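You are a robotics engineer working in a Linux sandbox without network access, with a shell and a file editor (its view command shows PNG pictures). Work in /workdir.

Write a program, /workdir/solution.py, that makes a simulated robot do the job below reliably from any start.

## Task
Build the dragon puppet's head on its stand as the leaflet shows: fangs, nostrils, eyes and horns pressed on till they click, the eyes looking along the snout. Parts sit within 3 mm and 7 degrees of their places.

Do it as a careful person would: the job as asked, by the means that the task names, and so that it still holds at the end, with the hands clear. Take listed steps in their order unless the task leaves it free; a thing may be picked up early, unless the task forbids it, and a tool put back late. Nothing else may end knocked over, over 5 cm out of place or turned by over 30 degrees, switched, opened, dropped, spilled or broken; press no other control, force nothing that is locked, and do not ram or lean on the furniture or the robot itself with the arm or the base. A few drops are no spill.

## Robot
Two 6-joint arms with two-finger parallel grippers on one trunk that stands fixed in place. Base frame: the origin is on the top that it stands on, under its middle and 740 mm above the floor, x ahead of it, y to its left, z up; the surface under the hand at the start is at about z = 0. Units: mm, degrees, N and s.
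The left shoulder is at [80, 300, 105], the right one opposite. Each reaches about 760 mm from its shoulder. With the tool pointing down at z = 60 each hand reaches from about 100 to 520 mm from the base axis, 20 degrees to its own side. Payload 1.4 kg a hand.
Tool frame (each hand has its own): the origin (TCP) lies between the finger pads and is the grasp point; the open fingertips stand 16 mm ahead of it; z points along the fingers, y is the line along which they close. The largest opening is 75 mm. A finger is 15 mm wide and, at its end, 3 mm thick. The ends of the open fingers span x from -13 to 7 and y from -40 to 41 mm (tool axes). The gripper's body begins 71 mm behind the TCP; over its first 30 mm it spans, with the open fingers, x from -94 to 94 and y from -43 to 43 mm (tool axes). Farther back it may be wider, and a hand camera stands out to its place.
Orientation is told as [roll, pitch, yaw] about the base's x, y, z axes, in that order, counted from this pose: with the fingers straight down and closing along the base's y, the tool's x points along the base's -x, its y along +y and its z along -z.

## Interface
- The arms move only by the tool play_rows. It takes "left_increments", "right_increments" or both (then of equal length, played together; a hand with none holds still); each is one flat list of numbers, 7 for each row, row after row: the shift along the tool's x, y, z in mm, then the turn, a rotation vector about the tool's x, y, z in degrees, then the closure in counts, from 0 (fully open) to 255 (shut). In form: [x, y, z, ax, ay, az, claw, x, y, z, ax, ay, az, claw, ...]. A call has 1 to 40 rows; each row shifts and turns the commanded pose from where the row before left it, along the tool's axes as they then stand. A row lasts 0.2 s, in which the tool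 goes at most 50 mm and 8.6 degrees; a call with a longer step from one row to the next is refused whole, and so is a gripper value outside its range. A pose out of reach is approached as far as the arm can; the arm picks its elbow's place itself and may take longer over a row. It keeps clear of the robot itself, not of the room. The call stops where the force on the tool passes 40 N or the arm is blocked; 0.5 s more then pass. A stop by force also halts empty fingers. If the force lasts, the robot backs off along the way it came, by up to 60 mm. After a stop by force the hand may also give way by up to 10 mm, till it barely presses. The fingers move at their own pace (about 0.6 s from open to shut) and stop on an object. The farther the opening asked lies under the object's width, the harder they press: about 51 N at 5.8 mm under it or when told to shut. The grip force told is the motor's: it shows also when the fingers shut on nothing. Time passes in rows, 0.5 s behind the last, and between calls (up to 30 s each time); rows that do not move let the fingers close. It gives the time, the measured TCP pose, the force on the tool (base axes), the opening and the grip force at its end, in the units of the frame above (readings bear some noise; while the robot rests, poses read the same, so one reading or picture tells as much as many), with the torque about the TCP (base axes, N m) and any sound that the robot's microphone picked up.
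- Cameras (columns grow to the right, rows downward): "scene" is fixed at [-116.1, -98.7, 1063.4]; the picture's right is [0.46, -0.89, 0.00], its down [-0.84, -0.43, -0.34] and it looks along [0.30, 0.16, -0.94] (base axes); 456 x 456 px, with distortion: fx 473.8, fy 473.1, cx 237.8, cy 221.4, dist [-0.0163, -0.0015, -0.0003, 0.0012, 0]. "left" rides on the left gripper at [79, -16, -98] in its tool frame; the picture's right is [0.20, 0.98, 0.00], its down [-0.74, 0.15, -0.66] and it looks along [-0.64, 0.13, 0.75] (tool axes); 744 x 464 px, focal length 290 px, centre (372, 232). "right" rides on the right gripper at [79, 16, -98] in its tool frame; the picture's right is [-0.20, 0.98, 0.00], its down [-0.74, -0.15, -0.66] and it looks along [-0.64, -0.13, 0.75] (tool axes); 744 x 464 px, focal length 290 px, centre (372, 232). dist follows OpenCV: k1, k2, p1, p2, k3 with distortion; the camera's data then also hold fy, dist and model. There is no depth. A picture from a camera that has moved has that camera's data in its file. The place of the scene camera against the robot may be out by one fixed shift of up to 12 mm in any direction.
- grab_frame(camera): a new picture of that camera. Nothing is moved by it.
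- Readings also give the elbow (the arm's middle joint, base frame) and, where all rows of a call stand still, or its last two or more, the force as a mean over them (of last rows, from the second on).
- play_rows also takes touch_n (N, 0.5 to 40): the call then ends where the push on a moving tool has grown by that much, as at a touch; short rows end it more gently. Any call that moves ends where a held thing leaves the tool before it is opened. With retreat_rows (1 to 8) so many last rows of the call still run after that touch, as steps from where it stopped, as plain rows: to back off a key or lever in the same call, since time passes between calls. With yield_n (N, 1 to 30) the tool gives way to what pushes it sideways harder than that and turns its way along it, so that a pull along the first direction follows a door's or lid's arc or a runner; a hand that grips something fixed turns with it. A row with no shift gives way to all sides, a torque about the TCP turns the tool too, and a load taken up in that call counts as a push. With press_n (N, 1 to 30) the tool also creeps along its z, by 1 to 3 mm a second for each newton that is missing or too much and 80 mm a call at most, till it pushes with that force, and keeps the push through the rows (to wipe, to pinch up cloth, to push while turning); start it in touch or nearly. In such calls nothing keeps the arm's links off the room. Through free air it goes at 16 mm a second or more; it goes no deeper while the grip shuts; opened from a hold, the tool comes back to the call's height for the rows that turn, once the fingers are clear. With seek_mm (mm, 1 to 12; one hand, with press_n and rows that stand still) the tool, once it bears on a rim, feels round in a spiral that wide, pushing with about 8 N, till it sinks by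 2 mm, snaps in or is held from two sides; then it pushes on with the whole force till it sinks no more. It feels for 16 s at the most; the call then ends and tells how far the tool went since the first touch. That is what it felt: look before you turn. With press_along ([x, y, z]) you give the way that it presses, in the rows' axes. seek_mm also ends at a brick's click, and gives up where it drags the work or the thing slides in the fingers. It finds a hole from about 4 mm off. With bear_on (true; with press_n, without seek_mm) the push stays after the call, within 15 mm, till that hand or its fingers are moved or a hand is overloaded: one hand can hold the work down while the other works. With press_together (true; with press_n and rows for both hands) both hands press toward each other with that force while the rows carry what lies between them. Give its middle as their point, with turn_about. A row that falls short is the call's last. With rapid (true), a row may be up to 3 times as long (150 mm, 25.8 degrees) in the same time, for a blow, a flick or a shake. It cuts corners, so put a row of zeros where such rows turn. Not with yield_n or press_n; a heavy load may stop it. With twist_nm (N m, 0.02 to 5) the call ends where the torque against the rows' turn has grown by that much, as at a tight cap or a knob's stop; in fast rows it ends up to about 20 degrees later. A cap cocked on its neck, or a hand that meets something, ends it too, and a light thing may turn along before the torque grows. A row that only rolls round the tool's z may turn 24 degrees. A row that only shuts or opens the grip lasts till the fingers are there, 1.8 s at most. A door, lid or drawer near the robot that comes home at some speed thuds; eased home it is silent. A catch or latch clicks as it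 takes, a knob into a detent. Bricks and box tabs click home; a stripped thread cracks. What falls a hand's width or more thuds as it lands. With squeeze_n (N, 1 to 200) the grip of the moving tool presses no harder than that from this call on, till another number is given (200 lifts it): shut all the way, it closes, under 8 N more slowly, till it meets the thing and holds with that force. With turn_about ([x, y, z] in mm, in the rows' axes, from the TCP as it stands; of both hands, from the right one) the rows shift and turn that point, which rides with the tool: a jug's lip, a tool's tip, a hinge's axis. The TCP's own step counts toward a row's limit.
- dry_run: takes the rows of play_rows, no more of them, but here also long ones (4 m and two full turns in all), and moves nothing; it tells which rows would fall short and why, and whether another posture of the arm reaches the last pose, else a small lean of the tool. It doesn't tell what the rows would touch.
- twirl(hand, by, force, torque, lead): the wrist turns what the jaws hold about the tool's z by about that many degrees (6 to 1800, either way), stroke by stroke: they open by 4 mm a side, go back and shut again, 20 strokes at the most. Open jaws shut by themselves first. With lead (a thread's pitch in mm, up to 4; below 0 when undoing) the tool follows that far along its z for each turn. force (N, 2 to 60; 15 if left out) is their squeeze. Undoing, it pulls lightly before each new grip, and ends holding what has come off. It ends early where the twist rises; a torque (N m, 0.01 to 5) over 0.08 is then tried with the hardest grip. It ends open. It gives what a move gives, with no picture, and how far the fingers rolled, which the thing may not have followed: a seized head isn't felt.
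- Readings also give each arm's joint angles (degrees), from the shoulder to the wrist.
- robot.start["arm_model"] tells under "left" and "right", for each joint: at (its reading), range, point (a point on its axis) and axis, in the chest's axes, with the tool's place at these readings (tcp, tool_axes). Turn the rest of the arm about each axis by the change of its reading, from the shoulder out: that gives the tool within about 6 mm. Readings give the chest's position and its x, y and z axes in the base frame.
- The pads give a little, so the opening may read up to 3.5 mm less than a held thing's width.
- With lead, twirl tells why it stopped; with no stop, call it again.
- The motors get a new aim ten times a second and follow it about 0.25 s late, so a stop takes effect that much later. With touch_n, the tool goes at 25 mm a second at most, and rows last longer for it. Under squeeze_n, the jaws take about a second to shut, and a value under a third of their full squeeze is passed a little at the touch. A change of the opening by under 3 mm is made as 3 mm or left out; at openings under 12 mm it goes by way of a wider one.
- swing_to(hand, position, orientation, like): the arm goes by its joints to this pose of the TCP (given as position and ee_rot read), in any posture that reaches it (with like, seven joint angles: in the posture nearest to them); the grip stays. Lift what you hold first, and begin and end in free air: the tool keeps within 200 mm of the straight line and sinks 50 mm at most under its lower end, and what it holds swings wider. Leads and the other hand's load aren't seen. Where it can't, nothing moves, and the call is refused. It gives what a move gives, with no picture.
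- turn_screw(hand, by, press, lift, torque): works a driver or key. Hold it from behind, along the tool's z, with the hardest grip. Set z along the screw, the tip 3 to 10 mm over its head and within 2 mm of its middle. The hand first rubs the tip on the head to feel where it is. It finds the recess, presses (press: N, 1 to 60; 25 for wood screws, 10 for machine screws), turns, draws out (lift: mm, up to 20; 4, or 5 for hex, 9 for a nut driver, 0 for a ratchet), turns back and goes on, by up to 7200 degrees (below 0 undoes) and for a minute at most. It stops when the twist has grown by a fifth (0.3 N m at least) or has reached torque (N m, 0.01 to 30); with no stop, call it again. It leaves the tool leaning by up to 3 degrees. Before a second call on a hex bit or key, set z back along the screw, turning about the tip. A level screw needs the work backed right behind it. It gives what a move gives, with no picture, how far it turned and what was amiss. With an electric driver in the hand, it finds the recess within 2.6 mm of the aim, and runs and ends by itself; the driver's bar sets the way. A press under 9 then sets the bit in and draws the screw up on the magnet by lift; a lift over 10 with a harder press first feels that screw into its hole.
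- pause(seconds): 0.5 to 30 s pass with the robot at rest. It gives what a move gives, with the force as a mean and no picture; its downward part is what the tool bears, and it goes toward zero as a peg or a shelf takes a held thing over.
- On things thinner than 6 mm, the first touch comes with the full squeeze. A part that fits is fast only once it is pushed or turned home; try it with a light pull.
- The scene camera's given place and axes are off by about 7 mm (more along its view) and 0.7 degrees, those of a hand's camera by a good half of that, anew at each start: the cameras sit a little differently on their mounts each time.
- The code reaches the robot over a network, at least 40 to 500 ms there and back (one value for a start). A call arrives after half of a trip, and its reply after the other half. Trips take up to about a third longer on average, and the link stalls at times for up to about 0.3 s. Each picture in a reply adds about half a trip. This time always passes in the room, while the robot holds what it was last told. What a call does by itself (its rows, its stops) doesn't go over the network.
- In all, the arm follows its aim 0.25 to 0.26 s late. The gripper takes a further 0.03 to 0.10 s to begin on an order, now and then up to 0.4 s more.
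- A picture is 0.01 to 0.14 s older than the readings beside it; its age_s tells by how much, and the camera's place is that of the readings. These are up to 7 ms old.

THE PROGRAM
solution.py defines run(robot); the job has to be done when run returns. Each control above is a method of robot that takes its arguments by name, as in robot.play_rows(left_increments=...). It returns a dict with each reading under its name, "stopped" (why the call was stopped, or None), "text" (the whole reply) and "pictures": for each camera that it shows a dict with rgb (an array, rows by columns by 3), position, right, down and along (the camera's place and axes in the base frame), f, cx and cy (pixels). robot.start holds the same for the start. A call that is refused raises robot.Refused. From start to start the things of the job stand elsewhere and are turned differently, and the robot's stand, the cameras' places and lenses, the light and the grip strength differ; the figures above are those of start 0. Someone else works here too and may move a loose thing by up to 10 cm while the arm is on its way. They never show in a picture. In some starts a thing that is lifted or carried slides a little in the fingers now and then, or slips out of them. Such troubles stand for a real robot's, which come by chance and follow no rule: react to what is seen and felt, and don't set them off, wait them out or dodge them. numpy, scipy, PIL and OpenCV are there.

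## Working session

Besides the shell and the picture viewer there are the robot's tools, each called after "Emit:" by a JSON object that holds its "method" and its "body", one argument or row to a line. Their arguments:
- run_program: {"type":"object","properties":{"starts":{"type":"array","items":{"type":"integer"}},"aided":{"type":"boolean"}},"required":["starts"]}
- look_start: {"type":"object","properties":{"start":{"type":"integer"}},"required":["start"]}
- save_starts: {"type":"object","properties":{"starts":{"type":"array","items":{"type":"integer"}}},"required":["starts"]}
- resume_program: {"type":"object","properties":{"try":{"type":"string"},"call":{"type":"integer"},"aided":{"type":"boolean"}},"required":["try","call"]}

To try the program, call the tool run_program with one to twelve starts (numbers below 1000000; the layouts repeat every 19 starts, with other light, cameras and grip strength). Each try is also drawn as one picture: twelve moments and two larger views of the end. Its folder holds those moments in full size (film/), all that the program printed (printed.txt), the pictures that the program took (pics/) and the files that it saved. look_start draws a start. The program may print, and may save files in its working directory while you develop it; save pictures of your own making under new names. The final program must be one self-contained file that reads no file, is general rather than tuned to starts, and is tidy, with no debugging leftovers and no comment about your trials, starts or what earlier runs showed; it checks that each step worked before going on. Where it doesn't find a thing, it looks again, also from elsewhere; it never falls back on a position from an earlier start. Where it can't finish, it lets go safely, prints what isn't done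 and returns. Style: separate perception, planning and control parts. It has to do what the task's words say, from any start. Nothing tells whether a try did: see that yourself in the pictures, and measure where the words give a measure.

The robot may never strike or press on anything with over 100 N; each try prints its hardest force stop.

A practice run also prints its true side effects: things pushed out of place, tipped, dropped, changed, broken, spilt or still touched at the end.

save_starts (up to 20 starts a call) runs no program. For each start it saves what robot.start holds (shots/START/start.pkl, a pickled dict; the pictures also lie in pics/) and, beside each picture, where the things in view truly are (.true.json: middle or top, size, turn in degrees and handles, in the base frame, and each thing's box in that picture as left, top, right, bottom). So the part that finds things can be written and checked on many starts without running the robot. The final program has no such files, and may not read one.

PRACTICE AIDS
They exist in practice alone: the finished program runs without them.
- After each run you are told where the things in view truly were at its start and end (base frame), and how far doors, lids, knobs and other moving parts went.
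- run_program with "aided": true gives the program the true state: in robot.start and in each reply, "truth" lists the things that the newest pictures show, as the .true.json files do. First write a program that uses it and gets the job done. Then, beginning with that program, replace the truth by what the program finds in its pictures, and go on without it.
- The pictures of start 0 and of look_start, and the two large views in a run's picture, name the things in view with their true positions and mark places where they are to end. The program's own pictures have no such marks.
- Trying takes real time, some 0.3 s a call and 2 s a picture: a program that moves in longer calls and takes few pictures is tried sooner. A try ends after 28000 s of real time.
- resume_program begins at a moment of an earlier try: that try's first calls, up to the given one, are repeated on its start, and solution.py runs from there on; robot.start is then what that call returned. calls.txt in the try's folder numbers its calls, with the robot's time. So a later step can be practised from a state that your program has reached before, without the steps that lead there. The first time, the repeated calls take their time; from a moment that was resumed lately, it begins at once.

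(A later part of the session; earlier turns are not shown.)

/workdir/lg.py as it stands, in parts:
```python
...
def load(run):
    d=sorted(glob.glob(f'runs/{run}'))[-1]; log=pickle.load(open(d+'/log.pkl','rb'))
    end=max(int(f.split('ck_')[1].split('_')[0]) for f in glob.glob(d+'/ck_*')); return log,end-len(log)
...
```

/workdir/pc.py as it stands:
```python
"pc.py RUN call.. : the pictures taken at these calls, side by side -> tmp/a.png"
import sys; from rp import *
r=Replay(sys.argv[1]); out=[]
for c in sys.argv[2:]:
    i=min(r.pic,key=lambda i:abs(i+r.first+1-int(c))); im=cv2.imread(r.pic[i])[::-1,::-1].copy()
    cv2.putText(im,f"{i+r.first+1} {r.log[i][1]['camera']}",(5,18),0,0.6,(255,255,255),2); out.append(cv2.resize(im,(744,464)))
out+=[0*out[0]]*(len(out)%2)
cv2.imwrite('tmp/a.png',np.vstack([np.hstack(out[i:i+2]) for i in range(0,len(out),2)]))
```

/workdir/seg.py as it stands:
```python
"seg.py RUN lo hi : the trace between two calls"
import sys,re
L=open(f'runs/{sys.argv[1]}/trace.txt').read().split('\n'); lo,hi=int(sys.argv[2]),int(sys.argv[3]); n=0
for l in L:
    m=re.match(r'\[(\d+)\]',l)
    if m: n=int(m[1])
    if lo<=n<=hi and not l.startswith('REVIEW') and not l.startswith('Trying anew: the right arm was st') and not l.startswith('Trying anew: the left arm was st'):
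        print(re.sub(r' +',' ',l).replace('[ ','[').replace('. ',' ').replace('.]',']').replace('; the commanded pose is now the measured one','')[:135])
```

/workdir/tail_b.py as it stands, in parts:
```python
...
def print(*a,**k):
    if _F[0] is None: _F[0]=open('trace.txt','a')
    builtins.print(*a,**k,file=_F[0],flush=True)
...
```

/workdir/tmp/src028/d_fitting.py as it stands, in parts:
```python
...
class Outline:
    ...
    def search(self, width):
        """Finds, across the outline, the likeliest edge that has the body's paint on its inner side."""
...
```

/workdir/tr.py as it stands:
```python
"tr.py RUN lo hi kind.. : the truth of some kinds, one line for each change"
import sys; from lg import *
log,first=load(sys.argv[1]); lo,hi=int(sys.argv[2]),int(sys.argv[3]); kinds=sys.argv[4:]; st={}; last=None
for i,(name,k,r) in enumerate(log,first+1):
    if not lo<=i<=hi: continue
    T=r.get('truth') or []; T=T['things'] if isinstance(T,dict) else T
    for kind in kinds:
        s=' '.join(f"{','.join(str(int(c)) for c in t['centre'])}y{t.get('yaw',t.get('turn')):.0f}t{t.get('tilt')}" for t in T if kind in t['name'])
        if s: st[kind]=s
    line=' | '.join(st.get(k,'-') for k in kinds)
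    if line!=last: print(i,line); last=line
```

```bash
cd /workdir && grep -n "JOINT_LOW\b.*=\|JOINT_HIGH\b.*=" src/a_geometry.py; grep -n -A4 "def joint_margin" src/*.py; grep -n -A16 "def read_joints" src/*.py | cut -d- -f3- ; sed -n 41,106p src/f_space.py; sed -n 186,200p src/f_space.py; grep -n -A14 "^RESTS" src/c_kit.py
```

```text
31:JOINT_LOW = np.array([-100.0, -88.0, 33.0, -88.0, 10.0, -118.0])
32:JOINT_HIGH = np.array([100.0, 118.0, 175.0, 88.0, 170.0, 118.0])
src/a_geometry.py:183:def joint_margin(joints):
src/a_geometry.py-184-    return np.minimum(joints - JOINT_LOW, JOINT_HIGH - joints).min(-1)
src/a_geometry.py-185-
src/a_geometry.py-186-
src/a_geometry.py-187-def joint_torques(chain, point, force):
src/e_world.py:17:def read_joints(reply, side):
    """The angles of the six joints that move, refined by the tool's pose, which is read more finely."""
    joints, read = np.delete(reply[side + "_joint angles"], 2), read_pose(reply, side)
    tool, points, axes = forward(side, joints)
    rates = np.hstack([np.radians(np.cross(axes, tool[:3, 3] - points)), axes])
    miss = np.r_[(read - tool)[:3, 3], turn_vector(read[:3, :3] @ tool[:3, :3].T)]
    return joints + np.linalg.solve(rates @ rates.T + np.eye(6), rates @ miss)


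def fixed(kind, shape, frame):
    return Body(kind, shape, Frame(frame))


def hand_bodies(tool, opening):
    return ([Body("finger", FINGERS[s], Frame(pose(None, s * opening / 2 * Y), parent=tool)) for s in (1, -1)]
            + [Body("arm", PALM, Frame(np.eye(4), parent=tool))])

class Space:
    """The things that one arm has to keep clear of, and the poses of its tool at which something went wrong."""

    def __init__(self, errors, bodies, mishaps=()):
        self.errors, self.bodies, self.mishaps, self.boxes = errors, bodies, mishaps, []
        for body in bodies:
            frame = body.pose()
            for hull in body.shape.hulls:
                centre, extent = apply(frame, hull.centre), np.abs(frame[:3, :3]) @ hull.half
                self.boxes.append((centre, frame[:3, :3], hull.half, hull.rounding, extent))
        self.centres = np.array([box[0] for box in self.boxes])
        self.extents = np.array([box[4] for box in self.boxes])

    def wariness(self, tools):
        """What speaks against tool poses for being like those of mishaps."""
        cost = np.zeros(len(tools))
        for mishap in self.mishaps:
            turned = 3 - (tools[:, :3, :3] * mishap[:3, :3]).sum((1, 2))
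            cost += 3 * np.exp(-(norm(tools[:, :3, 3] - mishap[:3, 3]) / 40) ** 2 - turned / 0.25)
        return cost

    def distances(self, points, limit=FAR):
        """Distance from each point to the nearest thing, up to a limit."""
        flat = points.reshape(-1, 3)
        out = np.full(len(flat), limit)
        if not len(flat):
            return out.reshape(points.shape[:-1])
        low, high = self.centres - self.extents - limit, self.centres + self.extents + limit
        columns = np.ascontiguousarray(flat.T)
        for index in np.nonzero((low < columns.max(1)).all(1) & (high > columns.min(1)).all(1))[0]:
            near = np.nonzero((columns[2] < high[index, 2]) & (columns[1] > low[index, 1]) & (columns[1] < high[index, 1])
                              & (columns[0] > low[index, 0]) & (columns[0] < high[index, 0]))[0]
            if len(near):
                centre, axes, half, rounding, _ = self.boxes[index]
                x, y, z = (np.abs((flat[near] - centre) @ axes) - half + [rounding, rounding, 0]).T
                side = np.hypot(np.maximum(x, 0), np.maximum(y, 0)) + np.minimum(np.maximum(x, y), 0) - rounding
                distance = np.hypot(np.maximum(side, 0), np.maximum(z, 0)) + np.minimum(np.maximum(side, z), 0)
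                out[near] = np.minimum(out[near], distance)
        return out.reshape(points.shape[:-1])

    def clearance(self, joints, opening, load=NO_LOAD, spare=0.0):
        """The least gap of the arm, its hand and its load for each row of joint readings."""
        joints = np.atleast_2d(joints)
        if not len(joints):
            return np.zeros(0)
        tool, points, axes = self.errors.chain_at(joints)
        base, shoulder, elbow, wrist, hand, _ = np.moveaxis(points, 1, 0)
        balls = np.vstack([hand_balls(self.errors.side, opening, spare), load])
        centres = balls[:, :3] @ tool[:, :3, :3].transpose(0, 2, 1) + tool[:, None, :3, 3]
        gaps = [(self.distances(centres) - balls[:, 3]).min(1)]
        links = [shoulder + (elbow - shoulder) * k for k in np.linspace(0.4, 1, 5)]
        links += [elbow + (wrist - elbow) * k for k in np.linspace(0.15, 1, 7)]
        links += [(wrist + hand) / 2] + [hand + k * axes[:, 4] for k in (-35, 0, 35)]
        gaps.append(self.distances(np.stack(links, 1), FAR + 46).min(1) - 46 - 2 * spare)
        # With the wrist over the base's axis, the tool's pose no longer tells the joints.
        gaps.append(((hand - base) * unit(shoulder - base)).sum(1) - 70)
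        coarse = np.arange(0, len(balls), 3)
        for start, end, radius in ((base - 105 * Z, base + 10 * Z, 90), (shoulder, elbow, 52),
                                   (elbow, elbow + 0.75 * (wrist - elbow), 34)):
            gaps.append(from_segment(centres[:, coarse], start, end).min(1) - radius)
        return np.min(gaps, 0)


LEVERS = np.array([7.0, 8.0, 7.0, 4.5, 3.5, 2.5])


    path = [start] + find_path(space, *ends, opening, load, room) + [goal]
    return [start] + [joints for before, joints in zip(path, path[1:]) if joints is not before]


def way_out(space, start, opening, load):
    """A posture near by with more room round it, for an arm that is hemmed in."""
    steps = 30 * unit(RANDOM.normal(size=(150, 6))) / LEVERS
    gaps = sum(space.clearance(start + share * steps, opening, load) / share for share in (0.25, 0.5, 1))
    return start + steps[np.argmax(gaps + 10 * np.minimum(joint_margin(start + steps), 2))]


def reachable(joints, margin=3.0):
    return joint_margin(joints) > margin


241:RESTS = {"jaw": [(Z, 0)], "skull": [(*leaning(-4.6), 0)], "tongue": [(Z, 0)], "pin": [(*leaning(84), 20)],
242-         "fang": [(Z, 26), (Z, 26), (X, 14)], "nostril": [(Z, 30), (Z, 30), (X, 16)],
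243-         "eye": [(Z, 20), (Z, 20), (*leaning(80), 20)], "horn": [(Z, 16), (Z, 16), (*leaning(98), 20)],
244-         "crest": [(Z, 0), (Y, 0)], "ear": [(Y, 0)], "frill": [(Y, 0)]}
245-
246-
247-def sameness(kind):
248-    """The half turns that leave a kind as it was."""
249-    if kind == "tongue":
250-        return [np.eye(4), turned_about(np.eye(4), turn(180 * X), SHAPES[kind].centre)]
251-    return [np.eye(4), pose(turn(180 * Z))] if kind in PLATES + ("stand", "rack") else [np.eye(4)]
```

```bash
cd /workdir && python3 seg.py 030_start7 880 1090 | head -50; python3 tr.py 030_start7 880 1465 eye | head -40
```

```text
[899] found [0.14 0.08] [-0.5 -0.2 0.1 1.9 -0 1 ]
[902] found [0.18 0.09 0.02] [-0.6 0.1 0.2 1.8 -0.1 0.9]
[905] found [0.13 0.19 0.08 0.09] [-0.7 -0.7 0 0.9 0 -0.1]
[917] aligned [0.6 -0.3 8.3] [0.1 0.7 -0 ] F [1 -0 1] 
[918] lowered [-0.1 0.3 3.2] [-0.1 0.6 0.1] F [-1 -0 0] 
[920] found [0.1 0.17] [0.3 -0.1 -0.2 1.2 -0.1 -0.3]
[920] inserted [-0.6 1.1 3.2] [2 0.6 0.2] F [-1 -0 0] 
[923] AFRESH left
[927] AFRESH left
Trying anew: a pose is out of the left arm's reach.
[928] AFRESH left
[930] eye left seat 1.2 lean 12 12 w 23.8 32.8 at [376 94 142] to [376 94 142]
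[951] pressed [-1.9 -3.9 -0.7] [1.2 0 -3.7] F [-0 -0 -1] ['snap']
 l7@167.1 l12@165.8 l16@165.0 l21@163.3 l1@166.8
CHECK eye 0.26 [1.9 -1.6 -7.5 0.6 -1.2 0.5] 3.1 [0.3 -0 -0.2 -0.8 0.5 0.6]
[963] eye right ground 2.9 lean 6 6 w 23.8 37.8 at [80 -161 0] to [300 -118 9]
[996] eye left seat 0.6 lean 25 25 w 23.8 37.8 at [300 -118 10] to [346 94 142]
[1021] found [0.35 0.09] [-0.6 -0.2 0.3 -0.9 0 0.8]
[1024] found [0.32 0.09 0.34] [-0.1 -0.5 0.1 -0.7 0.1 0.3]
[1036] aligned [0.6 -0.1 9 ] [-0.3 -0.2 0.1] F [0 -1 1] 
[1037] lowered [0.1 -0.5 1 ] [-0.3 0 0 ] F [1 -2 2] 
[1039] inserted [-0.4 0.1 1.4] [0 0.2 0.1] F [1 -2 2] 
[1044] pressed [-0.9 1.2 0.1] [0.8 0.1 -0.1] F [-1 0 -3] ['snap']
 l6@169.2 l11@168.2 l16@167.4 l20@165.6 l3@169.2
CHECK eye 0.39 [0.4 0.1 -0.2 -0.4 0.2 0.6] 0.8 [0.3 -0.1 -0.1 -0.5 0.4 0.7]
[1057] ear right seat 0.6 lean 31 31 w 4.0 18.0 at [400 -218 12] to [379 20 132]
[1083] found [0 0.76] [0.1 -0.1 -0.1 0.4 -0.1 -1.6]
880 89,-164,13y-78t0 319,-116,22y-144t0
892 89,-164,13y-78t0 320,-115,22y-144t0
893 89,-164,13y-78t0 321,-116,43y-144t0
895 89,-164,13y-78t0 385,90,174y-91t1
899 89,-164,13y-78t0
902 89,-164,13y-78t0 385,90,174y-91t1
906 89,-164,13y-78t0 387,93,167y-91t1
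907 89,-164,13y-78t0 386,92,167y-91t1
908 89,-164,13y-78t0 386,93,164y-91t1
909 89,-164,13y-78t0 385,92,164y-91t1
912 89,-164,13y-78t0 386,92,167y-91t2
913 89,-164,13y-78t0 387,92,166y-91t2
915 89,-164,13y-78t0 386,93,164y-91t2
918 89,-164,13y-78t0 385,92,159y-91t2
921 89,-164,13y-78t0 386,91,156y-91t2
922 89,-164,13y-78t0 386,91,156y-91t1
926 89,-164,13y-78t0 385,91,157y-103t0
946 89,-164,13y-78t0 387,92,157y-105t3
947 89,-164,13y-78t0 388,92,156y-105t3
949 89,-164,13y-78t0 389,92,156y-105t3
950 89,-164,13y-78t0 389,92,155y-105t2
952 89,-164,13y-78t0 390,92,155y-105t3
953 89,-164,13y-78t0 386,92,155y-105t0
979 89,-165,13y-78t0 386,92,155y-105t0
980 89,-164,36y-79t0 386,92,155y-105t0
982 308,-118,44y-150t1 386,92,155y-105t0
984 308,-117,27y-151t0 386,92,155y-105t0
985 308,-119,27y-151t0 386,92,155y-105t0
986 310,-120,22y-151t0 386,92,155y-105t0
987 310,-121,23y-151t0 386,92,155y-105t0
988 310,-120,22y-151t0 386,92,155y-105t0
1015 310,-120,45y-151t0 386,92,155y-105t0
1017 355,92,175y-90t1 386,92,155y-105t0
1022 355,93,175y-90t1 386,92,155y-105t0
1025 358,93,165y-90t1 386,92,155y-105t0
1026 357,92,165y-90t0 386,92,155y-105t0
1027 357,93,165y-90t0 386,92,155y-105t0
1028 357,92,165y-90t0 386,92,155y-105t0
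1031 356,92,163y-90t0 386,92,155y-105t0
1032 356,92,164y-90t0 386,92,155y-105t0
```

```bash
cd /workdir && python3 lg.py 030_start7 916 931 | cut -c1-160; python3 - <<'E'
import pickle,glob,re,collections
C=collections.Counter()
for d in sorted(glob.glob('/workdir/runs/030_start*'))+sorted(glob.glob('/workdir/runs/027_start*')):
    L=pickle.load(open(d+'/log.pkl','rb')); out=[]
    for i,(n,k,r) in enumerate(L,1):
        if n=='play_rows' and 'out of reach' in r['text']:
            t=[x for x in r['text'].split('\n') if 'out of reach' in x][0]
            m=re.search(r'\((row \d+): (.*?); short by (.*?) mm and (.*?) deg',t)
            key=[a for a in k if 'incr' in a][0]
            out.append(f"{i}:{m[1][4:]}/{len(k[key])//7} {m[2][-18:]} {m[3]}" if m else t)
    print(d[14:],len(out),out[:7])
E
```

```text
916 pic l
917 pic r
918 l 9 10mm [383.4  88.6 171.7] o 21.8 F [-1. -0.  0.]   
919 pic l
920 pic r
921 l 10 21mm [383.1  88.1 168.9] o 21.8 F [0. 1. 6.]   
922 l 8 18mm [383.4  88.4 167.9] o 21.8 F [-0. -0. 11.]   
923 l 7 16mm [383.4  88.4 167.9] o 21.8 F [ 0.  0. 10.]   REACH
924 l 4 1mm [383.7  88.9 167.9] o 21.8 F [ 0. -1. 10.]   
925 l 3 1mm [383.7  88.9 167.9] o 21.8 F [ 0. -0. 12.]   
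926 l 3 0mm [379.4  91.3 160.2] o 37.8 F [-1.  2.  7.]   
927 l 13 33mm [379.1  90.9 160.1] o 37.8 F [-0.  1.  8.]   REACH
928 l 29 683mm [259.4 514.1 388.2] o 37.8 F [1. 1. 1.]   
929 r 22 641mm [ 279.7 -481.6  378.4] o 0.0 F [1. 0. 1.]   
930 l 8 20mm [244.7 522.6 376.2] o 37.8 F [ 0. -0.  1.]   
931 l 3 0mm [244.5 522.3 376.2] o 32.8 F [ 0. -1.  0.]   
030_start1 1 ['246:6/15 meet the other arm 4.0']
030_start10 0 []
030_start12 0 []
030_start13 5 ["703:29/33 t the robot's body 8.0", "704:1/6 t the robot's body 4.0", "705:1/6 t the robot's body 4.0", '1009:30/40 meet the other arm 17.0', '1010:1/23 meet the other arm 3.0']
030_start15 3 ["1844:22/25 t the robot's body 8.0", "1845:1/5 t the robot's body 4.0", "1846:1/5 t the robot's body 4.0"]
030_start16 0 []
030_start17 0 []
030_start2 1 ['954:2/7 meet the other arm 3.0']
030_start24 3 ['915:9/29 meet the other arm 13.0', '916:3/17 meet the other arm 9.0', '917:1/27 meet the other arm 6.0']
030_start5 0 []
030_start7 3 ['741:32/36 meet the other arm 3.0', '923:1/7 meet the other arm 3.0', '927:1/13 meet the other arm 5.0']
030_start8 2 ['253:5/9 meet the other arm 3.0', '258:25/31 s at the shoulder) 21.0']
027_start19 3 ["1027:30/33 t the robot's body 10.0", "1028:1/5 t the robot's body 6.0", "1029:1/5 t the robot's body 5.0"]
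027_start21 0 []
027_start22 0 []
027_start23 0 []
027_start24 0 []
027_start25 3 ["911:8/10 t the robot's body 3.0", "912:1/4 t the robot's body 4.0", "913:1/4 t the robot's body 4.0"]
027_start26 48 ["311:38/40 t the robot's body 4.0", "312:1/4 t the robot's body 3.0", '348:11/22 meet the other arm 4.0', '349:5/13 meet the other arm 7.0', '350:15/21 meet the other arm 3.0', "407:39/40 t the robot's body 7.0", "408:16/21 t the robot's body 9.0"]
027_start28 1 ['940:2/8 s at the shoulder) 9.0']
027_start30 0 []
027_start31 0 []
027_start33 0 []
027_start37 0 []
```

```bash
cd /workdir && sed -n 36,462p src/e_world.py | awk '/def seated/,0' | head -290
```

```text
    def seated(self, seat, turns, shift):
        return Frame(seat.pose, Unknown([turns] * 3 + [shift] * 3), SHAPES[seat.kind].centre, self.base(seat).frame)

    def forget(self, body):
        self.built.remove(body)
        self.trails.append(self.seat_pose(body.seat)[:3, 3])

    def check(self, body, views):
        """Looks how a part sits on its seat, and tells whether it shows there. Where it has to click, the sound decides."""
        seat, base = body.seat, self.base(body.seat)
        body.frame = self.seated(seat, 2.0, 2.0)
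        for view in views:
            view.focus = self.focus_on(seat)
        self.fit(views, [base])
        rises = np.arange(0, seat.depth + 3, 4.0)[:, None]
        best_start(views, [body], body.frame.error, rises * np.r_[0, 0, 0, seat.pose[:3, 2]])
        merit = agreement([outline for outline in self.fit(views, [body, base], (3, 2)) if outline.body is body])
        astray = norm(apply(body.frame.local(), body.shape.points) - apply(seat.pose, body.shape.points)).max()
        print("CHECK", seat.kind, round(merit, 2), body.frame.error.value.round(1), round(astray, 1), base.frame.error.value.round(1))
        body.rise = max(seat.pose[:3, 2] @ body.frame.error.value[3:], 0.0)
        if not seat.clicks:
            body.home = merit > 0.2 and astray < 2.8 + 0.012 * body.shape.radius and body.rise < 2
        if body.home:
            body.frame = self.seated(seat, 1.0, 1.0)
        return merit > (0.08 if body.home else 0.2)

    def doubtful(self, views):
        """The parts on the head that do not show well at their places."""
        self.fit(views, self.bases())
        small = [body for body in self.built if body.kind not in BASES + ("tongue",)]
        found = [outline for view in views for outline in outlines(view, small, 2.5)]
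        merits = [agreement([outline for outline in found if outline.body is body]) for body in small]
        print("FINAL", *[f"{body.kind}{merit * 100:.0f}" for body, merit in zip(small, merits)])
        return [body for body, merit in zip(small, merits) if merit < 0.12 or body.kind == "pin" or body.kind in PLATES and merit < 0.3]

    def review(self, body, views):
        """Recognises a loose part anew in near views, as whichever of its look-alikes suits them best."""
        self.loose.remove(body)
        place = np.r_[body.centre()[:2], self.ground(body.centre()[None])]
        witnesses = self.witnesses(views, place[2])
        same = loose_body(body.kind, body.pose(), 8.0, 4.0)
        options = [rate(views, turn_gaze(views, same) if body.kind == "eye" else same, self.ground, (12, 8, 5, 3, 2))]
        if options[0].merit < 0.65:
            options += [recognise(witnesses, kind, place, self.ground, 8 + 0.4 * body.shape.radius)
                        for kind in next(kinds for kinds in LOOK_ALIKES if body.kind in kinds)]
        print("REVIEW", *[f"{o.kind}{o.merit * 100:.0f}/{o.pose()[2, 2]:.1f}{'' if o.sure else '?'}" for o in options if o])
        best = max(filter(None, options), key=lambda option: option.merit + 0.03 * (option is options[0]))
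        if best.merit < 0.3:
            self.trails.append(place)
            self.mirages.append(place)
            raise Trouble(f"the {body.kind} is not where it was")
        if not self.missing()[best.kind] and self.lying(best.kind):
            mistaken = min(self.lying(best.kind), key=lambda other: other.merit)
            self.loose.remove(mistaken)
            self.trails.append(mistaken.centre())
        self.loose.append(best)
        witnesses.add(best)
        self.fit(views, [best], (3, 2))
        return best

    def free_spots(self, kind, without, count):
        """Spots on the mat or before it with room round them for a kind, at an easy reach for one arm or both."""
        size = 0.6 * SHAPES[kind].radius
        spots = np.vstack([self.on_mat(15, size + 22).reshape(-1, 3),
                           self.cells(-215, -MAT_HALF[0] - size - 22, -400, 400, 15).reshape(-1, 3) * [1, 1, 0]])
        others = [body for body in self.things() + self.blocks if body is not without and body.kind not in ("table", "mat")]
        room = Space(None, others).distances(spots + 6 * Z, 200.0) - size
        strain = np.array([np.abs(norm((spots - arm_base(side))[:, :2]) - 330) for side in SIDES])
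        weights = np.array([np.exp(np.minimum(room, 65) / 12 - (each / 90) ** 2 - 1.5 * (spots[:, 2] == 0)) * (room > 12) + 1e-30
                            for each in (*strain, strain.max(0))])
        return RANDOM.choice(spots, count, p=(weights / weights.sum(1, keepdims=True)).mean(0))

    def image(self, camera, picture):
        return cv2.GaussianBlur(picture["rgb"].astype(np.float32), (0, 0), 0.6) * self.gains[camera]

    def scene_view(self, picture):
        lens = np.array([[picture["f"], 0, picture["cx"]], [0, picture["f"], picture["cy"]], [0, 0, 1]])
        image = cv2.undistort(self.image("scene", picture), lens, np.asarray(picture.get("dist", np.zeros(5))))
        return View(image, picture["f"], lens[:2, 2] - 0.5, Frame(camera_pose(picture)))

    def hand_view(self, picture, arm, other):
        errors, tool, far = self.errors[arm.side], self.tool(arm), self.tool(other)
        view = View(self.image(arm.side, picture), picture["f"], (picture["cx"] - 0.5, picture["cy"] - 0.5),
                    Frame(errors.mount, errors.seating, parent=tool), tool=tool)
        view.hand, view.plays = hand_bodies(tool, arm.opening), [tool.play, far.play]
        view.loads = self.loads(arm.side, tool) + self.loads(other.side, far)
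        far_arm = arm_bodies(far, other.opening)
        view.holding = far_arm[:2] if self.held[other.side] else []
        view.robot = view.hand + link_bodies(tool)[:2] + far_arm + list(self.pedestals.values()) + view.loads
        view.bodies = self.things() + view.robot
        return view

    def fit(self, views, bodies, widths=(6, 4, 2.5, 2), loads=True):
        """Fits the bodies, the hands and what they hold to the views, and gives the outlines."""
        bodies = list(dict.fromkeys(bodies + [load for view in views for load in view.loads if loads]))
        unknowns = [body.frame.error for body in bodies] + [play for view in views for play in view.plays]
        return adjust(views, bodies + [finger for view in views for finger in view.holding], unknowns, widths)

    def find_load(self, side, views, anchors):
        """Fits the anchors and a held part that may have slid. Tells how well the part agrees with each view."""
        self.fit(views, anchors, WIDE_SEARCH, loads=False)
        best_start(views, [load for view in views for load in view.loads], self.held[side].error, SLIDES)
        found = self.fit(views, anchors, (4, 2.5, 2))
        return [agreement([o for o in found if o.view is view and o.body in view.loads]) for view in views]

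    def cells(self, x0, x1, y0, y1, spacing):
        """A level grid over a part of the table, told from the mat's middle."""
        return apply(self.mat.pose(), grid(np.arange(x0, x1, spacing), np.arange(y0, y1, spacing), [0.0])[:, :, 0])

    def on_mat(self, spacing, border=0.0):
        x, y = MAT_HALF - border
        return self.cells(-x, x, -y, y, spacing)

    def on_table(self, spacing):
        return self.cells(TABLE_BEYOND[0], MAT_HALF[0] + 110, TABLE_BEYOND[2] + 20, TABLE_BEYOND[3] - 20, spacing) * [1, 1, 0]

    def round_about(self, place, spacing):
        span = np.arange(-135, 136, spacing)
        return grid(span + place[0], span + place[1], [0.0])[:, :, 0]

    def over_stand(self, height, spacing):
        cells = grid(np.arange(-135, 135, spacing), np.arange(-40, 41, spacing), [height])[:, :, 0]
        return apply(self.stand.pose(), cells)

    def open_cells(self, cells):
        """Points just over the ground at those of the cells that are free of known things."""
        points = level(cells.reshape(-1, 3)[:, :2], self.ground(cells.reshape(-1, 3)) + 8)
        return points[Space(None, self.things() + self.walls + list(self.pedestals.values())).distances(points) > 4]

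    def witnesses(self, views, height=0.0):
        """Witnesses for what lies on the ground at about a height."""
        for view in views:
            view.bodies = self.things() + view.robot
        raised = [body for body in self.things() if body.kind in ("stand",) + BASES and body not in self.loose]
        below = raised[-1:] if height > 60 else raised[:1] if height > 22.5 else []
        return Witnesses(views, below + [body for body in self.things() if body.kind in ("table", "mat", "rack")])

    def place_mat(self, views):
        """Finds the mat. Till the hands' cameras have seen more, all round it counts as taken."""
        self.mat = find_mat(views)
        self.landmarks = [self.mat]
        x0, x1, y0, y1 = TABLE_BEYOND
        walls = [block(x1, x1 + 200, y0, y1, -50, 1200), block(x0, x1, y1, y1 + 200, -50, 1200),
                 block(x0, x1, y0 - 200, y0, -50, 1200)]
        self.walls = [Body("wall", Shape([Hull(points) for points in walls]), self.mat.frame)]
        board = pose(turn(25 * Y), [MAT_HALF[0] + 10, 0, -MAT_TOP])
        self.unexplored = [fixed("unknown", Shape([Hull(block(x0 + 70, x1, y0, y1, 0, 90))]), self.mat.pose()),
                           fixed("unknown", Shape([Hull(block(0, 200, y0, y1, 0, 600))]), self.mat.pose() @ board)]

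    def balance(self, views):
        """Takes out each camera's colour cast, going by the mat and the table."""
        for side in SIDES:
            witnesses = self.witnesses([view for view in views if view.tool.errors.side == side])
            bare = self.cells(-270, -180, -400, 400, 15) * [1, 1, 0]
            casts = [np.median(np.vstack([tints for _, tints, _ in witnesses.tints(cells.reshape(-1, 3))]), 0)[:2]
                     - middle_tint(paint) for cells, paint in ((self.on_mat(15, 35), "blue"), (bare, "wood"))]
            gains = gains_against(np.mean(casts, 0))
            self.gains[side] = self.gains[side] * gains
            for view in witnesses.views:
                view.image *= gains

    def calibrate(self, views, bodies, widths):
        """Fits the arms' errors and the bodies' places together."""
        fingers = [body for view in views for body in view.hand[:2]]
        unknowns = [unknown for errors in self.errors.values() for unknown in errors.unknowns]
        unknowns += [body.frame.error for body in bodies] + [view.tool.play for view in views]
        return adjust(views, bodies + fingers, unknowns, widths, most=160)

    def calibrate_on_mat(self, views):
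        """Finds the arms' errors from where their cameras show the mat. An arm that does not agree is begun anew."""
        arms = self.errors.values()
        coarse = [unknown for errors in arms for unknown in (errors.offsets, errors.footing)] + [self.mat.frame.error]
        for least in np.linspace(0.55, 0.3, 8):
            adjust(views, [self.mat], coarse, (45, 30, 20, 12, 8, 5), most=120)
            found = [outline for outline in self.calibrate(views, [self.mat], (4, 2.5)) if outline.body is self.mat]
            astray = [errors for errors in arms if agreement([o for o in found if o.view.tool.errors is errors]) < least]
            if not astray:
                return
            for unknown in [view.tool.play for view in views] + [u for e in astray for u in e.unknowns if u is not e.seating]:
                unknown.value = unknown.expected
            for errors in astray:
                errors.offsets.value = RANDOM.normal(size=6) * [0.5, 0.5, 0.5, 3, 2, 4]
        raise Trouble("the hands' pictures do not agree with the mat")

    def missing(self):
        """How many parts of each kind are not accounted for."""
        known = self.loose + self.built + [grip for grip in self.held.values() if grip]
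        return COUNTS - collections.Counter(part.kind for part in known)

    def search(self, views, cells):
        """Looks among the cells for the parts that are not accounted for. Where a near look found nothing, it asks more."""
        def plausible(body):
            return body.merit > 0.5 or all(norm((body.centre() - place)[:2]) > 14 for place in self.mirages)

        witnesses, missing = self.witnesses(views, cells[0, 0, 2]), self.missing()
        for kinds in LOOK_ALIKES:
            self.loose += discover(witnesses, {kind: missing[kind] for kind in kinds}, cells, self.ground, plausible)

    def take_in(self, views):
        """Learns the arms' errors and what stands on the table from views all over it."""
        self.balance(views)
        for errors in self.errors.values():
            seat_camera([view for view in views if view.tool.errors is errors][::2], errors)
        self.calibrate_on_mat(views)
        self.furniture[1].frame.nominal = pose(None, np.mean([errors.footing.value[3:] for errors in self.errors.values()], 0))
        for view in views:
            view.tool.play.hold([0.02] * 6)
        self.landmarks, self.loose = [self.mat], []
        leaflet = find_leaflet(self.witnesses(views).views, self.mat.pose())
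        self.landmarks += [leaflet] if leaflet else []
        for kind in ("stand", "rack"):
            self.landmarks += discover(self.witnesses(views), {kind: 1}, self.on_mat(8) * [1, 1, 0], self.ground, self.stands_on_mat)
        self.stand = next((body for body in self.landmarks if body.kind == "stand"), None)
        if self.stand is None:
            raise Trouble("the stand is not in sight")
        if self.stand.pose()[1, 0] < 0:
            self.stand.frame = loose_body("stand", self.stand.pose() @ pose(turn(180 * Z))).frame
        self.search(views, self.on_table(5))
        self.loose = [body for body in self.loose if body.merit > 0.5]
        self.calibrate(views, [self.mat, self.stand] + self.loose, (3, 2))
        self.search(views, self.on_table(5))
        self.blocks = wooden_blocks(Witnesses(views, self.furniture[:1] + [self.mat]), self.on_mat(3, 5))
        self.unexplored = [] if leaflet else self.unexplored[1:]
```

```bash
cd /workdir; python3 seg.py 030_start15 660 1600 | cut -c1-110 | head -70
```

```text
[663] pressed [-0.7 -0.3 0.3] [-1.1 0.4 0.2] F [0 0 1] ['snap']
 r14@117.5 l7@103.5 l13@102.5 l15@101.8 l21@99.9 l1@103.5 r1@118.7
CHECK fang 0.56 [0.1 -0.5 -0.4 0.2 -0 0.3] 0.5 [0.5 0 0.1 -0.6 -0.6 1.1]
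Trying anew: the skull is not where it was.
[691] SWEPT 7
 missing {}
Trying anew: the skull is not where it was.
[715] SWEPT 7
 missing {'skull': 1}
[731] SWEPT 6
 missing {'skull': 1}
[789] SWEPT 28
 missing {'skull': 1}
[804] SWEPT 6
 missing {'skull': 1}
[820] SWEPT 6
 missing {'skull': 1}
[878] SWEPT 28
 missing {}
Trying anew: the skull is not where it was.
[902] SWEPT 7
 missing {'skull': 1}
[916] SWEPT 6
 missing {'skull': 1}
[974] SWEPT 28
 missing {'skull': 1}
[989] SWEPT 6
 missing {'skull': 1}
[1004] SWEPT 6
 missing {'skull': 1}
[1063] SWEPT 28
 missing {}
Trying anew: the skull is not where it was.
[1086] SWEPT 7
 missing {'skull': 1}
[1101] SWEPT 6
 missing {'skull': 1}
[1162] SWEPT 28
 missing {'skull': 1}
[1176] SWEPT 6
 missing {'skull': 1}
[1191] SWEPT 6
 missing {'skull': 1}
[1251] SWEPT 28
 missing {}
Trying anew: the skull is not where it was.
[1273] SWEPT 7
 missing {'skull': 1}
[1288] SWEPT 6
 missing {'skull': 1}
[1346] SWEPT 28
 missing {}
[1354] skull left ground 3.5 lean 21 15 w 56.0 65.0 at [479 182 11] to [309 105 2]
[1370] EVENT None stopped in row 10 (left hand): the held thing left the tool
[1370] AFRESH left
[1370] LOST left [455 177 131]
[1387] SWEPT 7
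 missing {'skull': 1}
[1402] SWEPT 6
 missing {'skull': 1}
[1461] SWEPT 28
 missing {}
[1468] skull left ground 3.8 lean 6 8 w 56.0 70.0 at [474 180 12] to [309 90 2]
[1502] skull right seat 0.6 lean 10 14 w 56.0 70.0 at [310 91 3] to [380 -107 85]
[1526] found [0.52 0.53] [-0.3 0 0 0 0 -0.7]
[1527] AFRESH right
[1537] aligned [0.6 0.4 20.2] [-0 -0.2 0.3] F [0 0 -2] 
[1540] wiggled [-1.3 -0.3 11.8] [0.2 0.5 -0.1] F [2 1 -2] 
[1542] lowered [-1.1 0.1 0.6] [0.1 0.3 0.1] F [1 1 2] 
[1544] inserted [-0.3 0.8 0.7] [0.2 0.5 -0.2] F [1 1 2] 
```

```bash
cd /workdir && grep -n "REVIEW skull" runs/030_start15/trace.txt; python3 tr.py 030_start15 1 1500 skull | head; python3 pc.py 030_start15 673 675 | tail -3; python3 lg.py 030_start15 668 680 | cut -c1-100
```

```text
82:REVIEW skull13/-0.4 skull12/-0.9
86:REVIEW skull14/-1.0 skull12/-1.0
100:REVIEW skull30/-0.5 skull29/-0.5
114:REVIEW skull19/-0.4 skull20/-0.3
128:REVIEW skull18/0.6 skull19/0.6
136:REVIEW skull45/1.0 skull18/0.7
148:REVIEW skull53/1.0 skull18/-0.6
150:REVIEW skull52/1.0 skull9/-0.9
1 475,182,43y83t5
1368 475,183,58y83t5
1370 470,179,44y74t5
1483 471,179,44y75t5
1484 470,180,55y75t6
1487 304,96,60y-131t3
1488 303,96,47y-131t3
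1490 302,96,38y-131t3
1491 302,93,37y-131t4
1492 302,93,34y-131t5
668 pic r
669 r 18 479mm [ 244.5 -520.2  379.4] o 0.0 F [ 1. -1. -0.]   
670 l 31 660mm [544.3 266.5  93.7] o 20.8 F [-2. -0. -1.]   
671 pic l
672 l 19 135mm [477.9 184.6 120.3] o 20.8 F [0. 0. 0.]   
673 pic l
674 l 29 222mm [480.9 217.4 117.9] o 20.8 F [ 1. -0.  2.]   
675 pic l
676 l 25 412mm [327.1 398.6 376. ] o 20.8 F [ 1. -0. -1.]   
677 l 25 351mm [445.5 229.3 106. ] o 20.8 F [-1. -0.  0.]   
678 pic l
679 l 14 118mm [472.7 128.8 140.6] o 20.8 F [-2.  0. -0.]   
680 pic l
```

```bash
cd /workdir && cat src/d_search.py | sed -n 1,244p
```

```text
# ======================================================================
# Perception: finding things by their paint
# ======================================================================

def grid(*ranges):
    return np.stack(np.meshgrid(*ranges, indexing="ij"), -1)


def covered(view, bodies, margin=2):
    """The pixels that the bodies cover."""
    mask, back = np.zeros(view.image.shape[:2], np.uint8), inverse(view.frame.pose())
    for body in bodies:
        local = back @ body.pose()
        for hull in body.shape.hulls:
            start, end = (apply(local, points) for points in hull.ends)
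            cut = (start[:, 2] > 12) != (end[:, 2] > 12)
            share = (12 - start[cut, 2:]) / (end[cut, 2:] - start[cut, 2:])
            points = np.vstack([start[start[:, 2] > 12], end[end[:, 2] > 12], start[cut] + share * (end - start)[cut]])
            if len(points) > 2:
                pixels = np.clip(view.focal * points[:, :2] / points[:, 2:] + view.middle, -3e4, 3e4)
                cv2.fillConvexPoly(mask, cv2.convexHull(pixels.round().astype(np.int32)), 1)
    return cv2.dilate(mask, np.ones((2 * margin + 1,) * 2, np.uint8)) > 0


class Witnesses:
    """Views that are asked which paint lies at a point. They say nothing where a known body is in the way."""

    def __init__(self, views, ground=()):
        self.views = views
        self.masks = [covered(view, [body for body in view.bodies if body not in ground]) for view in views]

    def add(self, body):
        for view, mask in zip(self.views, self.masks):
            view.bodies.append(body)
            mask |= covered(view, [body])

    def tints(self, points):
        """For each view: which of the points it shows, their tints and the weight of its word."""
        for view, mask in zip(self.views, self.masks):
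            pixels, depth = view.project(points)
            shown = np.nonzero(view.frames(pixels, depth, 1) & (depth < 650))[0]
            columns, rows = pixels[shown].round().astype(int).T
            free = ~mask[rows, columns]
            yield shown[free], tint(view.image[rows[free], columns[free]]), np.minimum(300 / depth[shown[free]], 1.5)

    def painted(self, points, paints):
        """How sure it is (0 to 1) that each point lies in something of these paints."""
        flat = points.reshape(-1, 3)
        total, count = np.full(len(flat), 0.7 * math.log(0.3)), np.full(len(flat), 0.7)
        for shown, tints, weight in self.tints(flat):
            like = np.max([likeness(tints, paint) for paint in paints], 0)
            total[shown] += weight * np.log(0.15 + 0.85 * like)
            count[shown] += weight
        return np.exp(total / count).reshape(points.shape[:-1])


@functools.cache
def probes(kind):
    """The size of the cells in which a kind is looked for, points in its bulk, and points just beside it."""
    shape, paints = SHAPES[kind], LOOKS[kind].paints
    cell = float(np.clip(shape.radius / 20, 1.5, 5.0))
    hulls = [hull for hull in shape.hulls if hull.paint in paints] or shape.hulls
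    skin = np.vstack([hull.skin(1.2 * cell) for hull in hulls])
    inside = np.vstack([hull.inside + (hull.skin(2 * cell) - hull.inside) * np.maximum(0, 1 - 0.8 * cell / hull.half)
                        for hull in hulls])
    around = np.vstack([skin + 1.7 * cell * unit(RANDOM.normal(size=skin.shape)) for _ in range(8)])
    around = RANDOM.permutation(around[shape.outside(around) > 1.1 * cell])[:500]
    beside = [around[(around @ up > (shape.points @ up).min()) & (shape.outside(around - 2.2 * cell * up) > 0.3 * cell)][:80]
              for up in LOOKS[kind].ups]
    return cell, RANDOM.permutation(inside)[:110], beside


def sightings(witnesses, kind, cells, ground):
    """Places among cells (a level grid) that show the kind's paint, the likeliest first."""
    floor = cells * [1, 1, 0] + ground(cells)[..., None] * Z
    sure = np.max([witnesses.painted(floor + height * Z, LOOKS[kind].paints) for height in LOOKS[kind].levels], 0)
    shape, spacing = SHAPES[kind], norm(cells[1, 0] - cells[0, 0])
    sure = cv2.GaussianBlur(sure, (0, 0), max(0.4, (shape.high - shape.low).min() / 5 / spacing))
    places = []
    while sure.max() > 0.38 and len(places) < 12:
        place = peak = floor[np.unravel_index(sure.argmax(), sure.shape)]
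        for _ in range(3):
            weight = np.maximum(sure - 0.36, 0) * (norm((floor - place)[..., :2]) < shape.radius + 3)
            place = (floor * weight[..., None]).sum((0, 1)) / weight.sum()
        places.append(place)
        sure[np.minimum(*(norm((floor - point)[..., :2]) for point in (place, peak))) < 0.8 * shape.radius + 7] = 0
    return places


def guesses(witnesses, kind, place, ground, reach):
    """The poses within reach of a place at which the kind fills its paint best."""
    shape, (paints, ups, lifts, _) = SHAPES[kind], LOOKS[kind]
    cell, inside, beside = probes(kind)
    half = shape.radius + reach + 3 * cell
    across = np.arange(-half, half + cell, cell)
    origin = np.array([place[0] - half, place[1] - half, max(place[2] - 24, 0) - 2 * cell])
    tall = max(np.ptp(shape.points @ up) for up in ups) + max(lifts) + min(place[2], 24) + 20 + 5 * cell
    sure = witnesses.painted(grid(across + place[0], across + place[1], np.arange(0, tall, cell) + origin[2]), paints)
    count = 15 if kind in PLATES else 7
    steps = np.arange(-count, count + 1) * math.ceil(reach / cell / count)
    steps = grid(steps, steps, [0]).reshape(-1, 3)
    centres = place + steps[norm(steps) * cell <= reach] * cell
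    yaws = turns_about(Z, np.arange(0, 360, float(np.clip(100 * cell / shape.radius, 5, 15))))
    strides = np.array(sure.strides) // sure.itemsize
    options = []
    for (number, up), lift in itertools.product(enumerate(ups), lifts):
        rotations = yaws @ turn_onto(up, Z)
        middles = level(centres[:, :2], ground(centres) + lift + shape.centre @ up - (shape.points @ up).min())
        base = ((middles - origin) / cell).round().astype(int) @ strides
        offsets = [((points - shape.centre) @ rotations.transpose(0, 2, 1) / cell).round().astype(int) @ strides
                   for points in (inside, beside[number])]
        filled, spilt = (sure.take(offset[:, None] + base[:, None], mode="clip").mean(-1) for offset in offsets)
        score = np.where(filled > 0.4, filled - 0.7 * spilt, 0)
        for index in np.nonzero(score.max(1) > 0)[0]:
            middle = middles[score[index].argmax()]
            options.append((score[index].max(), number, pose(rotations[index], middle - rotations[index] @ shape.centre)))
    options.sort(key=lambda option: -option[0])
    chosen = []
    for score, number, frame in options:
        alike = [other for same, other in chosen if same == number]
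        rivals = alike if len(ups) <= 5 else [other for _, other in chosen]
        if not rivals or (score > 0.55 * options[0][0] and len(chosen) < 7 and len(alike) < 2
                          and all(unlikeness(kind, frame, other) > 0.25 for other in rivals)):
            chosen.append((number, frame))
    return [frame for _, frame in chosen]


def unlikeness(kind, a, b):
    """How far apart two poses of a kind are, in its own radii, leaving out turns that change nothing."""
    shape = SHAPES[kind]
    ends = shape.centre + shape.radius * (np.array([Z, -Z]) if kind in TURNED else np.eye(3))
    return min(norm(apply(a, ends) - apply(b @ same, ends)).max() for same in sameness(kind)) / shape.radius


def loose_body(kind, frame, turns=10.0, shift=8.0):
    return Body(kind, SHAPES[kind], Frame(frame, Unknown([turns] * 3 + [shift] * 3), SHAPES[kind].centre))


def try_fit(views, body, widths=(6, 4, 2.5)):
    """Fits a body that the views do not know yet, and gives its outlines. The views stay as they were."""
    plays = [view.tool.play for view in views]
    before = [play.value for play in plays]
    for view in views:
        view.bodies.append(body)
    found = adjust(views, [body], [body.frame.error] + plays, widths, most=120)
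    for view, play, value in zip(views, plays, before):
        view.bodies.remove(body)
        play.value = value
    return found


def afloat(body, ground):
    """How far a body's lowest point is over the ground."""
    points = apply(body.pose(), body.shape.points)
    return (points[:, 2] - ground(points)).min()


def rate(views, body, ground, widths):
    """Fits a body and sets its merit: how well it agrees with the views and lies as such a thing does."""
    found = try_fit(views, body, widths)
    astray = min(abs(afloat(body, ground) - lift) for lift in LOOKS[body.kind].lifts)
    body.merit = agreement(found) + 0.03 * (body.pose()[2, 2] > 0.9) - 0.03 * np.clip(astray - 2.5, 0, 5)
    body.sure = body.kind != "eye" or sum((o.agreeing() & (o.paints == "iris")).sum() for o in found) > 14
    return body


def nearest_views(witnesses, point, count):
    """The views that show a point best."""
    shown = [(-weight[0], index) for index, (seen, _, weight) in enumerate(witnesses.tints(point[None])) if len(seen)]
    return [witnesses.views[index] for _, index in sorted(shown)[:count]]


def turn_gaze(views, body):
    """Spins an eye about its neck till its iris lies where the views show one."""
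    ring = apply(pose(turn_onto(Z, GAZE), EYE_MIDDLE), level(circle(5.5, count=12), 10.5))
    spun = body.pose() @ poses(turns_about(Z, np.arange(0, 360, 8.0)), np.zeros(3))
    points = ring @ spun[:, :3, :3].transpose(0, 2, 1) + spun[:, None, :3, 3]
    score = np.zeros(len(spun))
    for view in views:
        pixels, depth = view.project(points)
        facing = (unit(points - apply(body.pose(), EYE_MIDDLE)) * unit(view.eye() - points)).sum(-1) > 0.25
        tints = tint(view.colours(pixels))
        score += ((likeness(tints, "iris") - 0.5 * likeness(tints, "white")) * facing * view.frames(pixels, depth)).sum(1)
    return loose_body("eye", spun[score.argmax()])


def recognise(witnesses, kind, place, ground, reach):
    """The body of this kind that suits the pictures best near a place, or None. Its merit is 0 to 1."""
    first = max(6.0, 2.4 * probes(kind)[0])
    options = []
    for frame in guesses(witnesses, kind, place, ground, reach):
        body = loose_body(kind, frame)
        views = nearest_views(witnesses, body.centre(), 7)
        if kind == "eye":
            body = turn_gaze(views, body)
        options.append(rate(views, body, ground, np.geomspace(first, 2.5, 3 + (first > 8))))
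    return max(options, key=lambda body: body.merit, default=None)


def discover(witnesses, wanted, cells, ground, plausible):
    """Bodies among the cells, up to the wanted number of each of some look-alike kinds. The witnesses learn them."""
    options = [recognise(witnesses, kind, place, ground, 6 + 0.5 * SHAPES[kind].radius)
               for kind in wanted if wanted[kind]
               for place in sightings(witnesses, kind, cells, ground)[:sum(wanted.values()) + 3]]
    bodies = []
    for body in sorted(filter(plausible, filter(None, options)), key=lambda body: -body.merit):
        apart = all(other.shape.outside(apply(inverse(other.pose()) @ body.pose(), probes(body.kind)[1])).min() > -0.5
                    for other in bodies)
        if body.merit > 0.28 and apart and sum(other.kind == body.kind for other in bodies) < wanted[body.kind]:
            bodies.append(body)
            witnesses.add(body)
    return bodies


def find_leaflet(views, mat):
    """The leaflet, which leans somewhere behind the mat, or None."""
    options = []
    for x, y in itertools.product((35, 90), (0, -70, 70, -140, 140)):
        body = loose_body("leaflet", mat @ pose(turn(30 * Y), [MAT_HALF[0] + x, y, -MAT_TOP]))
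        body.frame.error = Unknown([0.01, 2, 6, 40, 60, 1])
        body.merit = agreement(try_fit(views, body, (30, 18, 10, 5, 3)))
        options.append(body)
        if body.merit > 0.4:
            break
    return max((body for body in options if body.merit > 0.25), key=lambda body: body.merit, default=None)


def wooden_blocks(witnesses, cells):
    """Boxes round whatever wood stands on the cells (a level grid) and is not a known body."""
    heights = np.arange(3.0, 46.0, 3.0)
    wood = witnesses.painted(cells[:, :, None] + heights[:, None] * Z, ("wood",)) > 0.55
    tops = np.where(wood[..., :2].any(-1), 3.0 + 3.0 * wood.sum(-1), 0)
    count, labels = cv2.connectedComponents(cv2.dilate((tops > 0).astype(np.uint8), np.ones((3, 3), np.uint8)))
    boxes = []
    for label in range(1, count):
        inside = (labels == label) & (tops > 0)
        if inside.sum() > 3 and np.percentile(tops[inside], 75) > 7:
            centre, size, yaw = cv2.minAreaRect(cells[inside][:, :2].astype(np.float32))
            x, y = np.array(size) / 2 + 2.5
            shape = Shape([Hull(block(-x, x, -y, y, 0, np.percentile(tops[inside], 75) + 2))])
            boxes.append(Body("block", shape, Frame(pose(turn(yaw * Z), [*centre, cells[0, 0, 2]]))))
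    return boxes
```

```bash
cd /workdir && python3 pc.py 030_start15 671 673 675 678 | tail -3; grep -n -B1 -A22 "^LOOKS" src/c_kit.py | cut -c1-150
```

```text
158-Looks = collections.namedtuple("Looks", "paints ups lifts levels")
159:LOOKS = {
160-    "stand": Looks(("slate",), [Z], [0], [10]),
161-    "rack": Looks(("wood",), [Z], [0], [8]),
162-    "skull": Looks(("green",), rolled(*range(0, 360, 18)) + leaning(-5), [0, 8], [20, 35]),
163-    "jaw": Looks(("green", "olive", "pink"), rolled(0, 20, -20, 90, -90, 180), [0, 7], [10, 25]),
164-    "tongue": Looks(("red",), rolled(0, 90), [0], [5, 12]),
165-    "frill": Looks(("scarlet",), rolled(0, 90), [0, -9], [2, 20]),
166-    "crest": Looks(("orange",), rolled(0, 90), [0, -9], [2, 8]),
167-    "ear": Looks(("purple",), rolled(0, 90), [0, -9], [2, 14]),
168-    "pin": Looks(("yellow", "brass"), leaning(83, 90, 180), [0, 6], [8, 14]),
169-    "horn": Looks(("yellow",), leaning(0, 90, 98), [0], [7, 14]),
170-    "eye": Looks(("white", "iris"), leaning(0, 70, 100, 135, 180), [0], [13]),
171-    "nostril": Looks(("lime",), leaning(0, 90, 180), [0], [6]),
172-    "fang": Looks(("white",), leaning(0, 90, 112), [0], [6]),
173-}
174-# How many of a thing's first pieces have flat tops that parts may come to lie on.
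175-FLAT_TOPS = {"mat": 1, "rack": 1, "stand": 1, "jaw": 2, "skull": 2}
176-BASES = ("jaw", "skull")
177-PLATES = ("crest", "ear", "frill")
178-SPUN = ("fang", "pin", "nostril", "horn")
179-TURNED = SPUN + ("eye",)
180-LOOK_ALIKES = (("skull",), ("jaw",), ("tongue",), ("frill",), ("crest",), ("ear",), ("pin", "horn"), ("nostril",),
181-               ("eye", "fang"))
```

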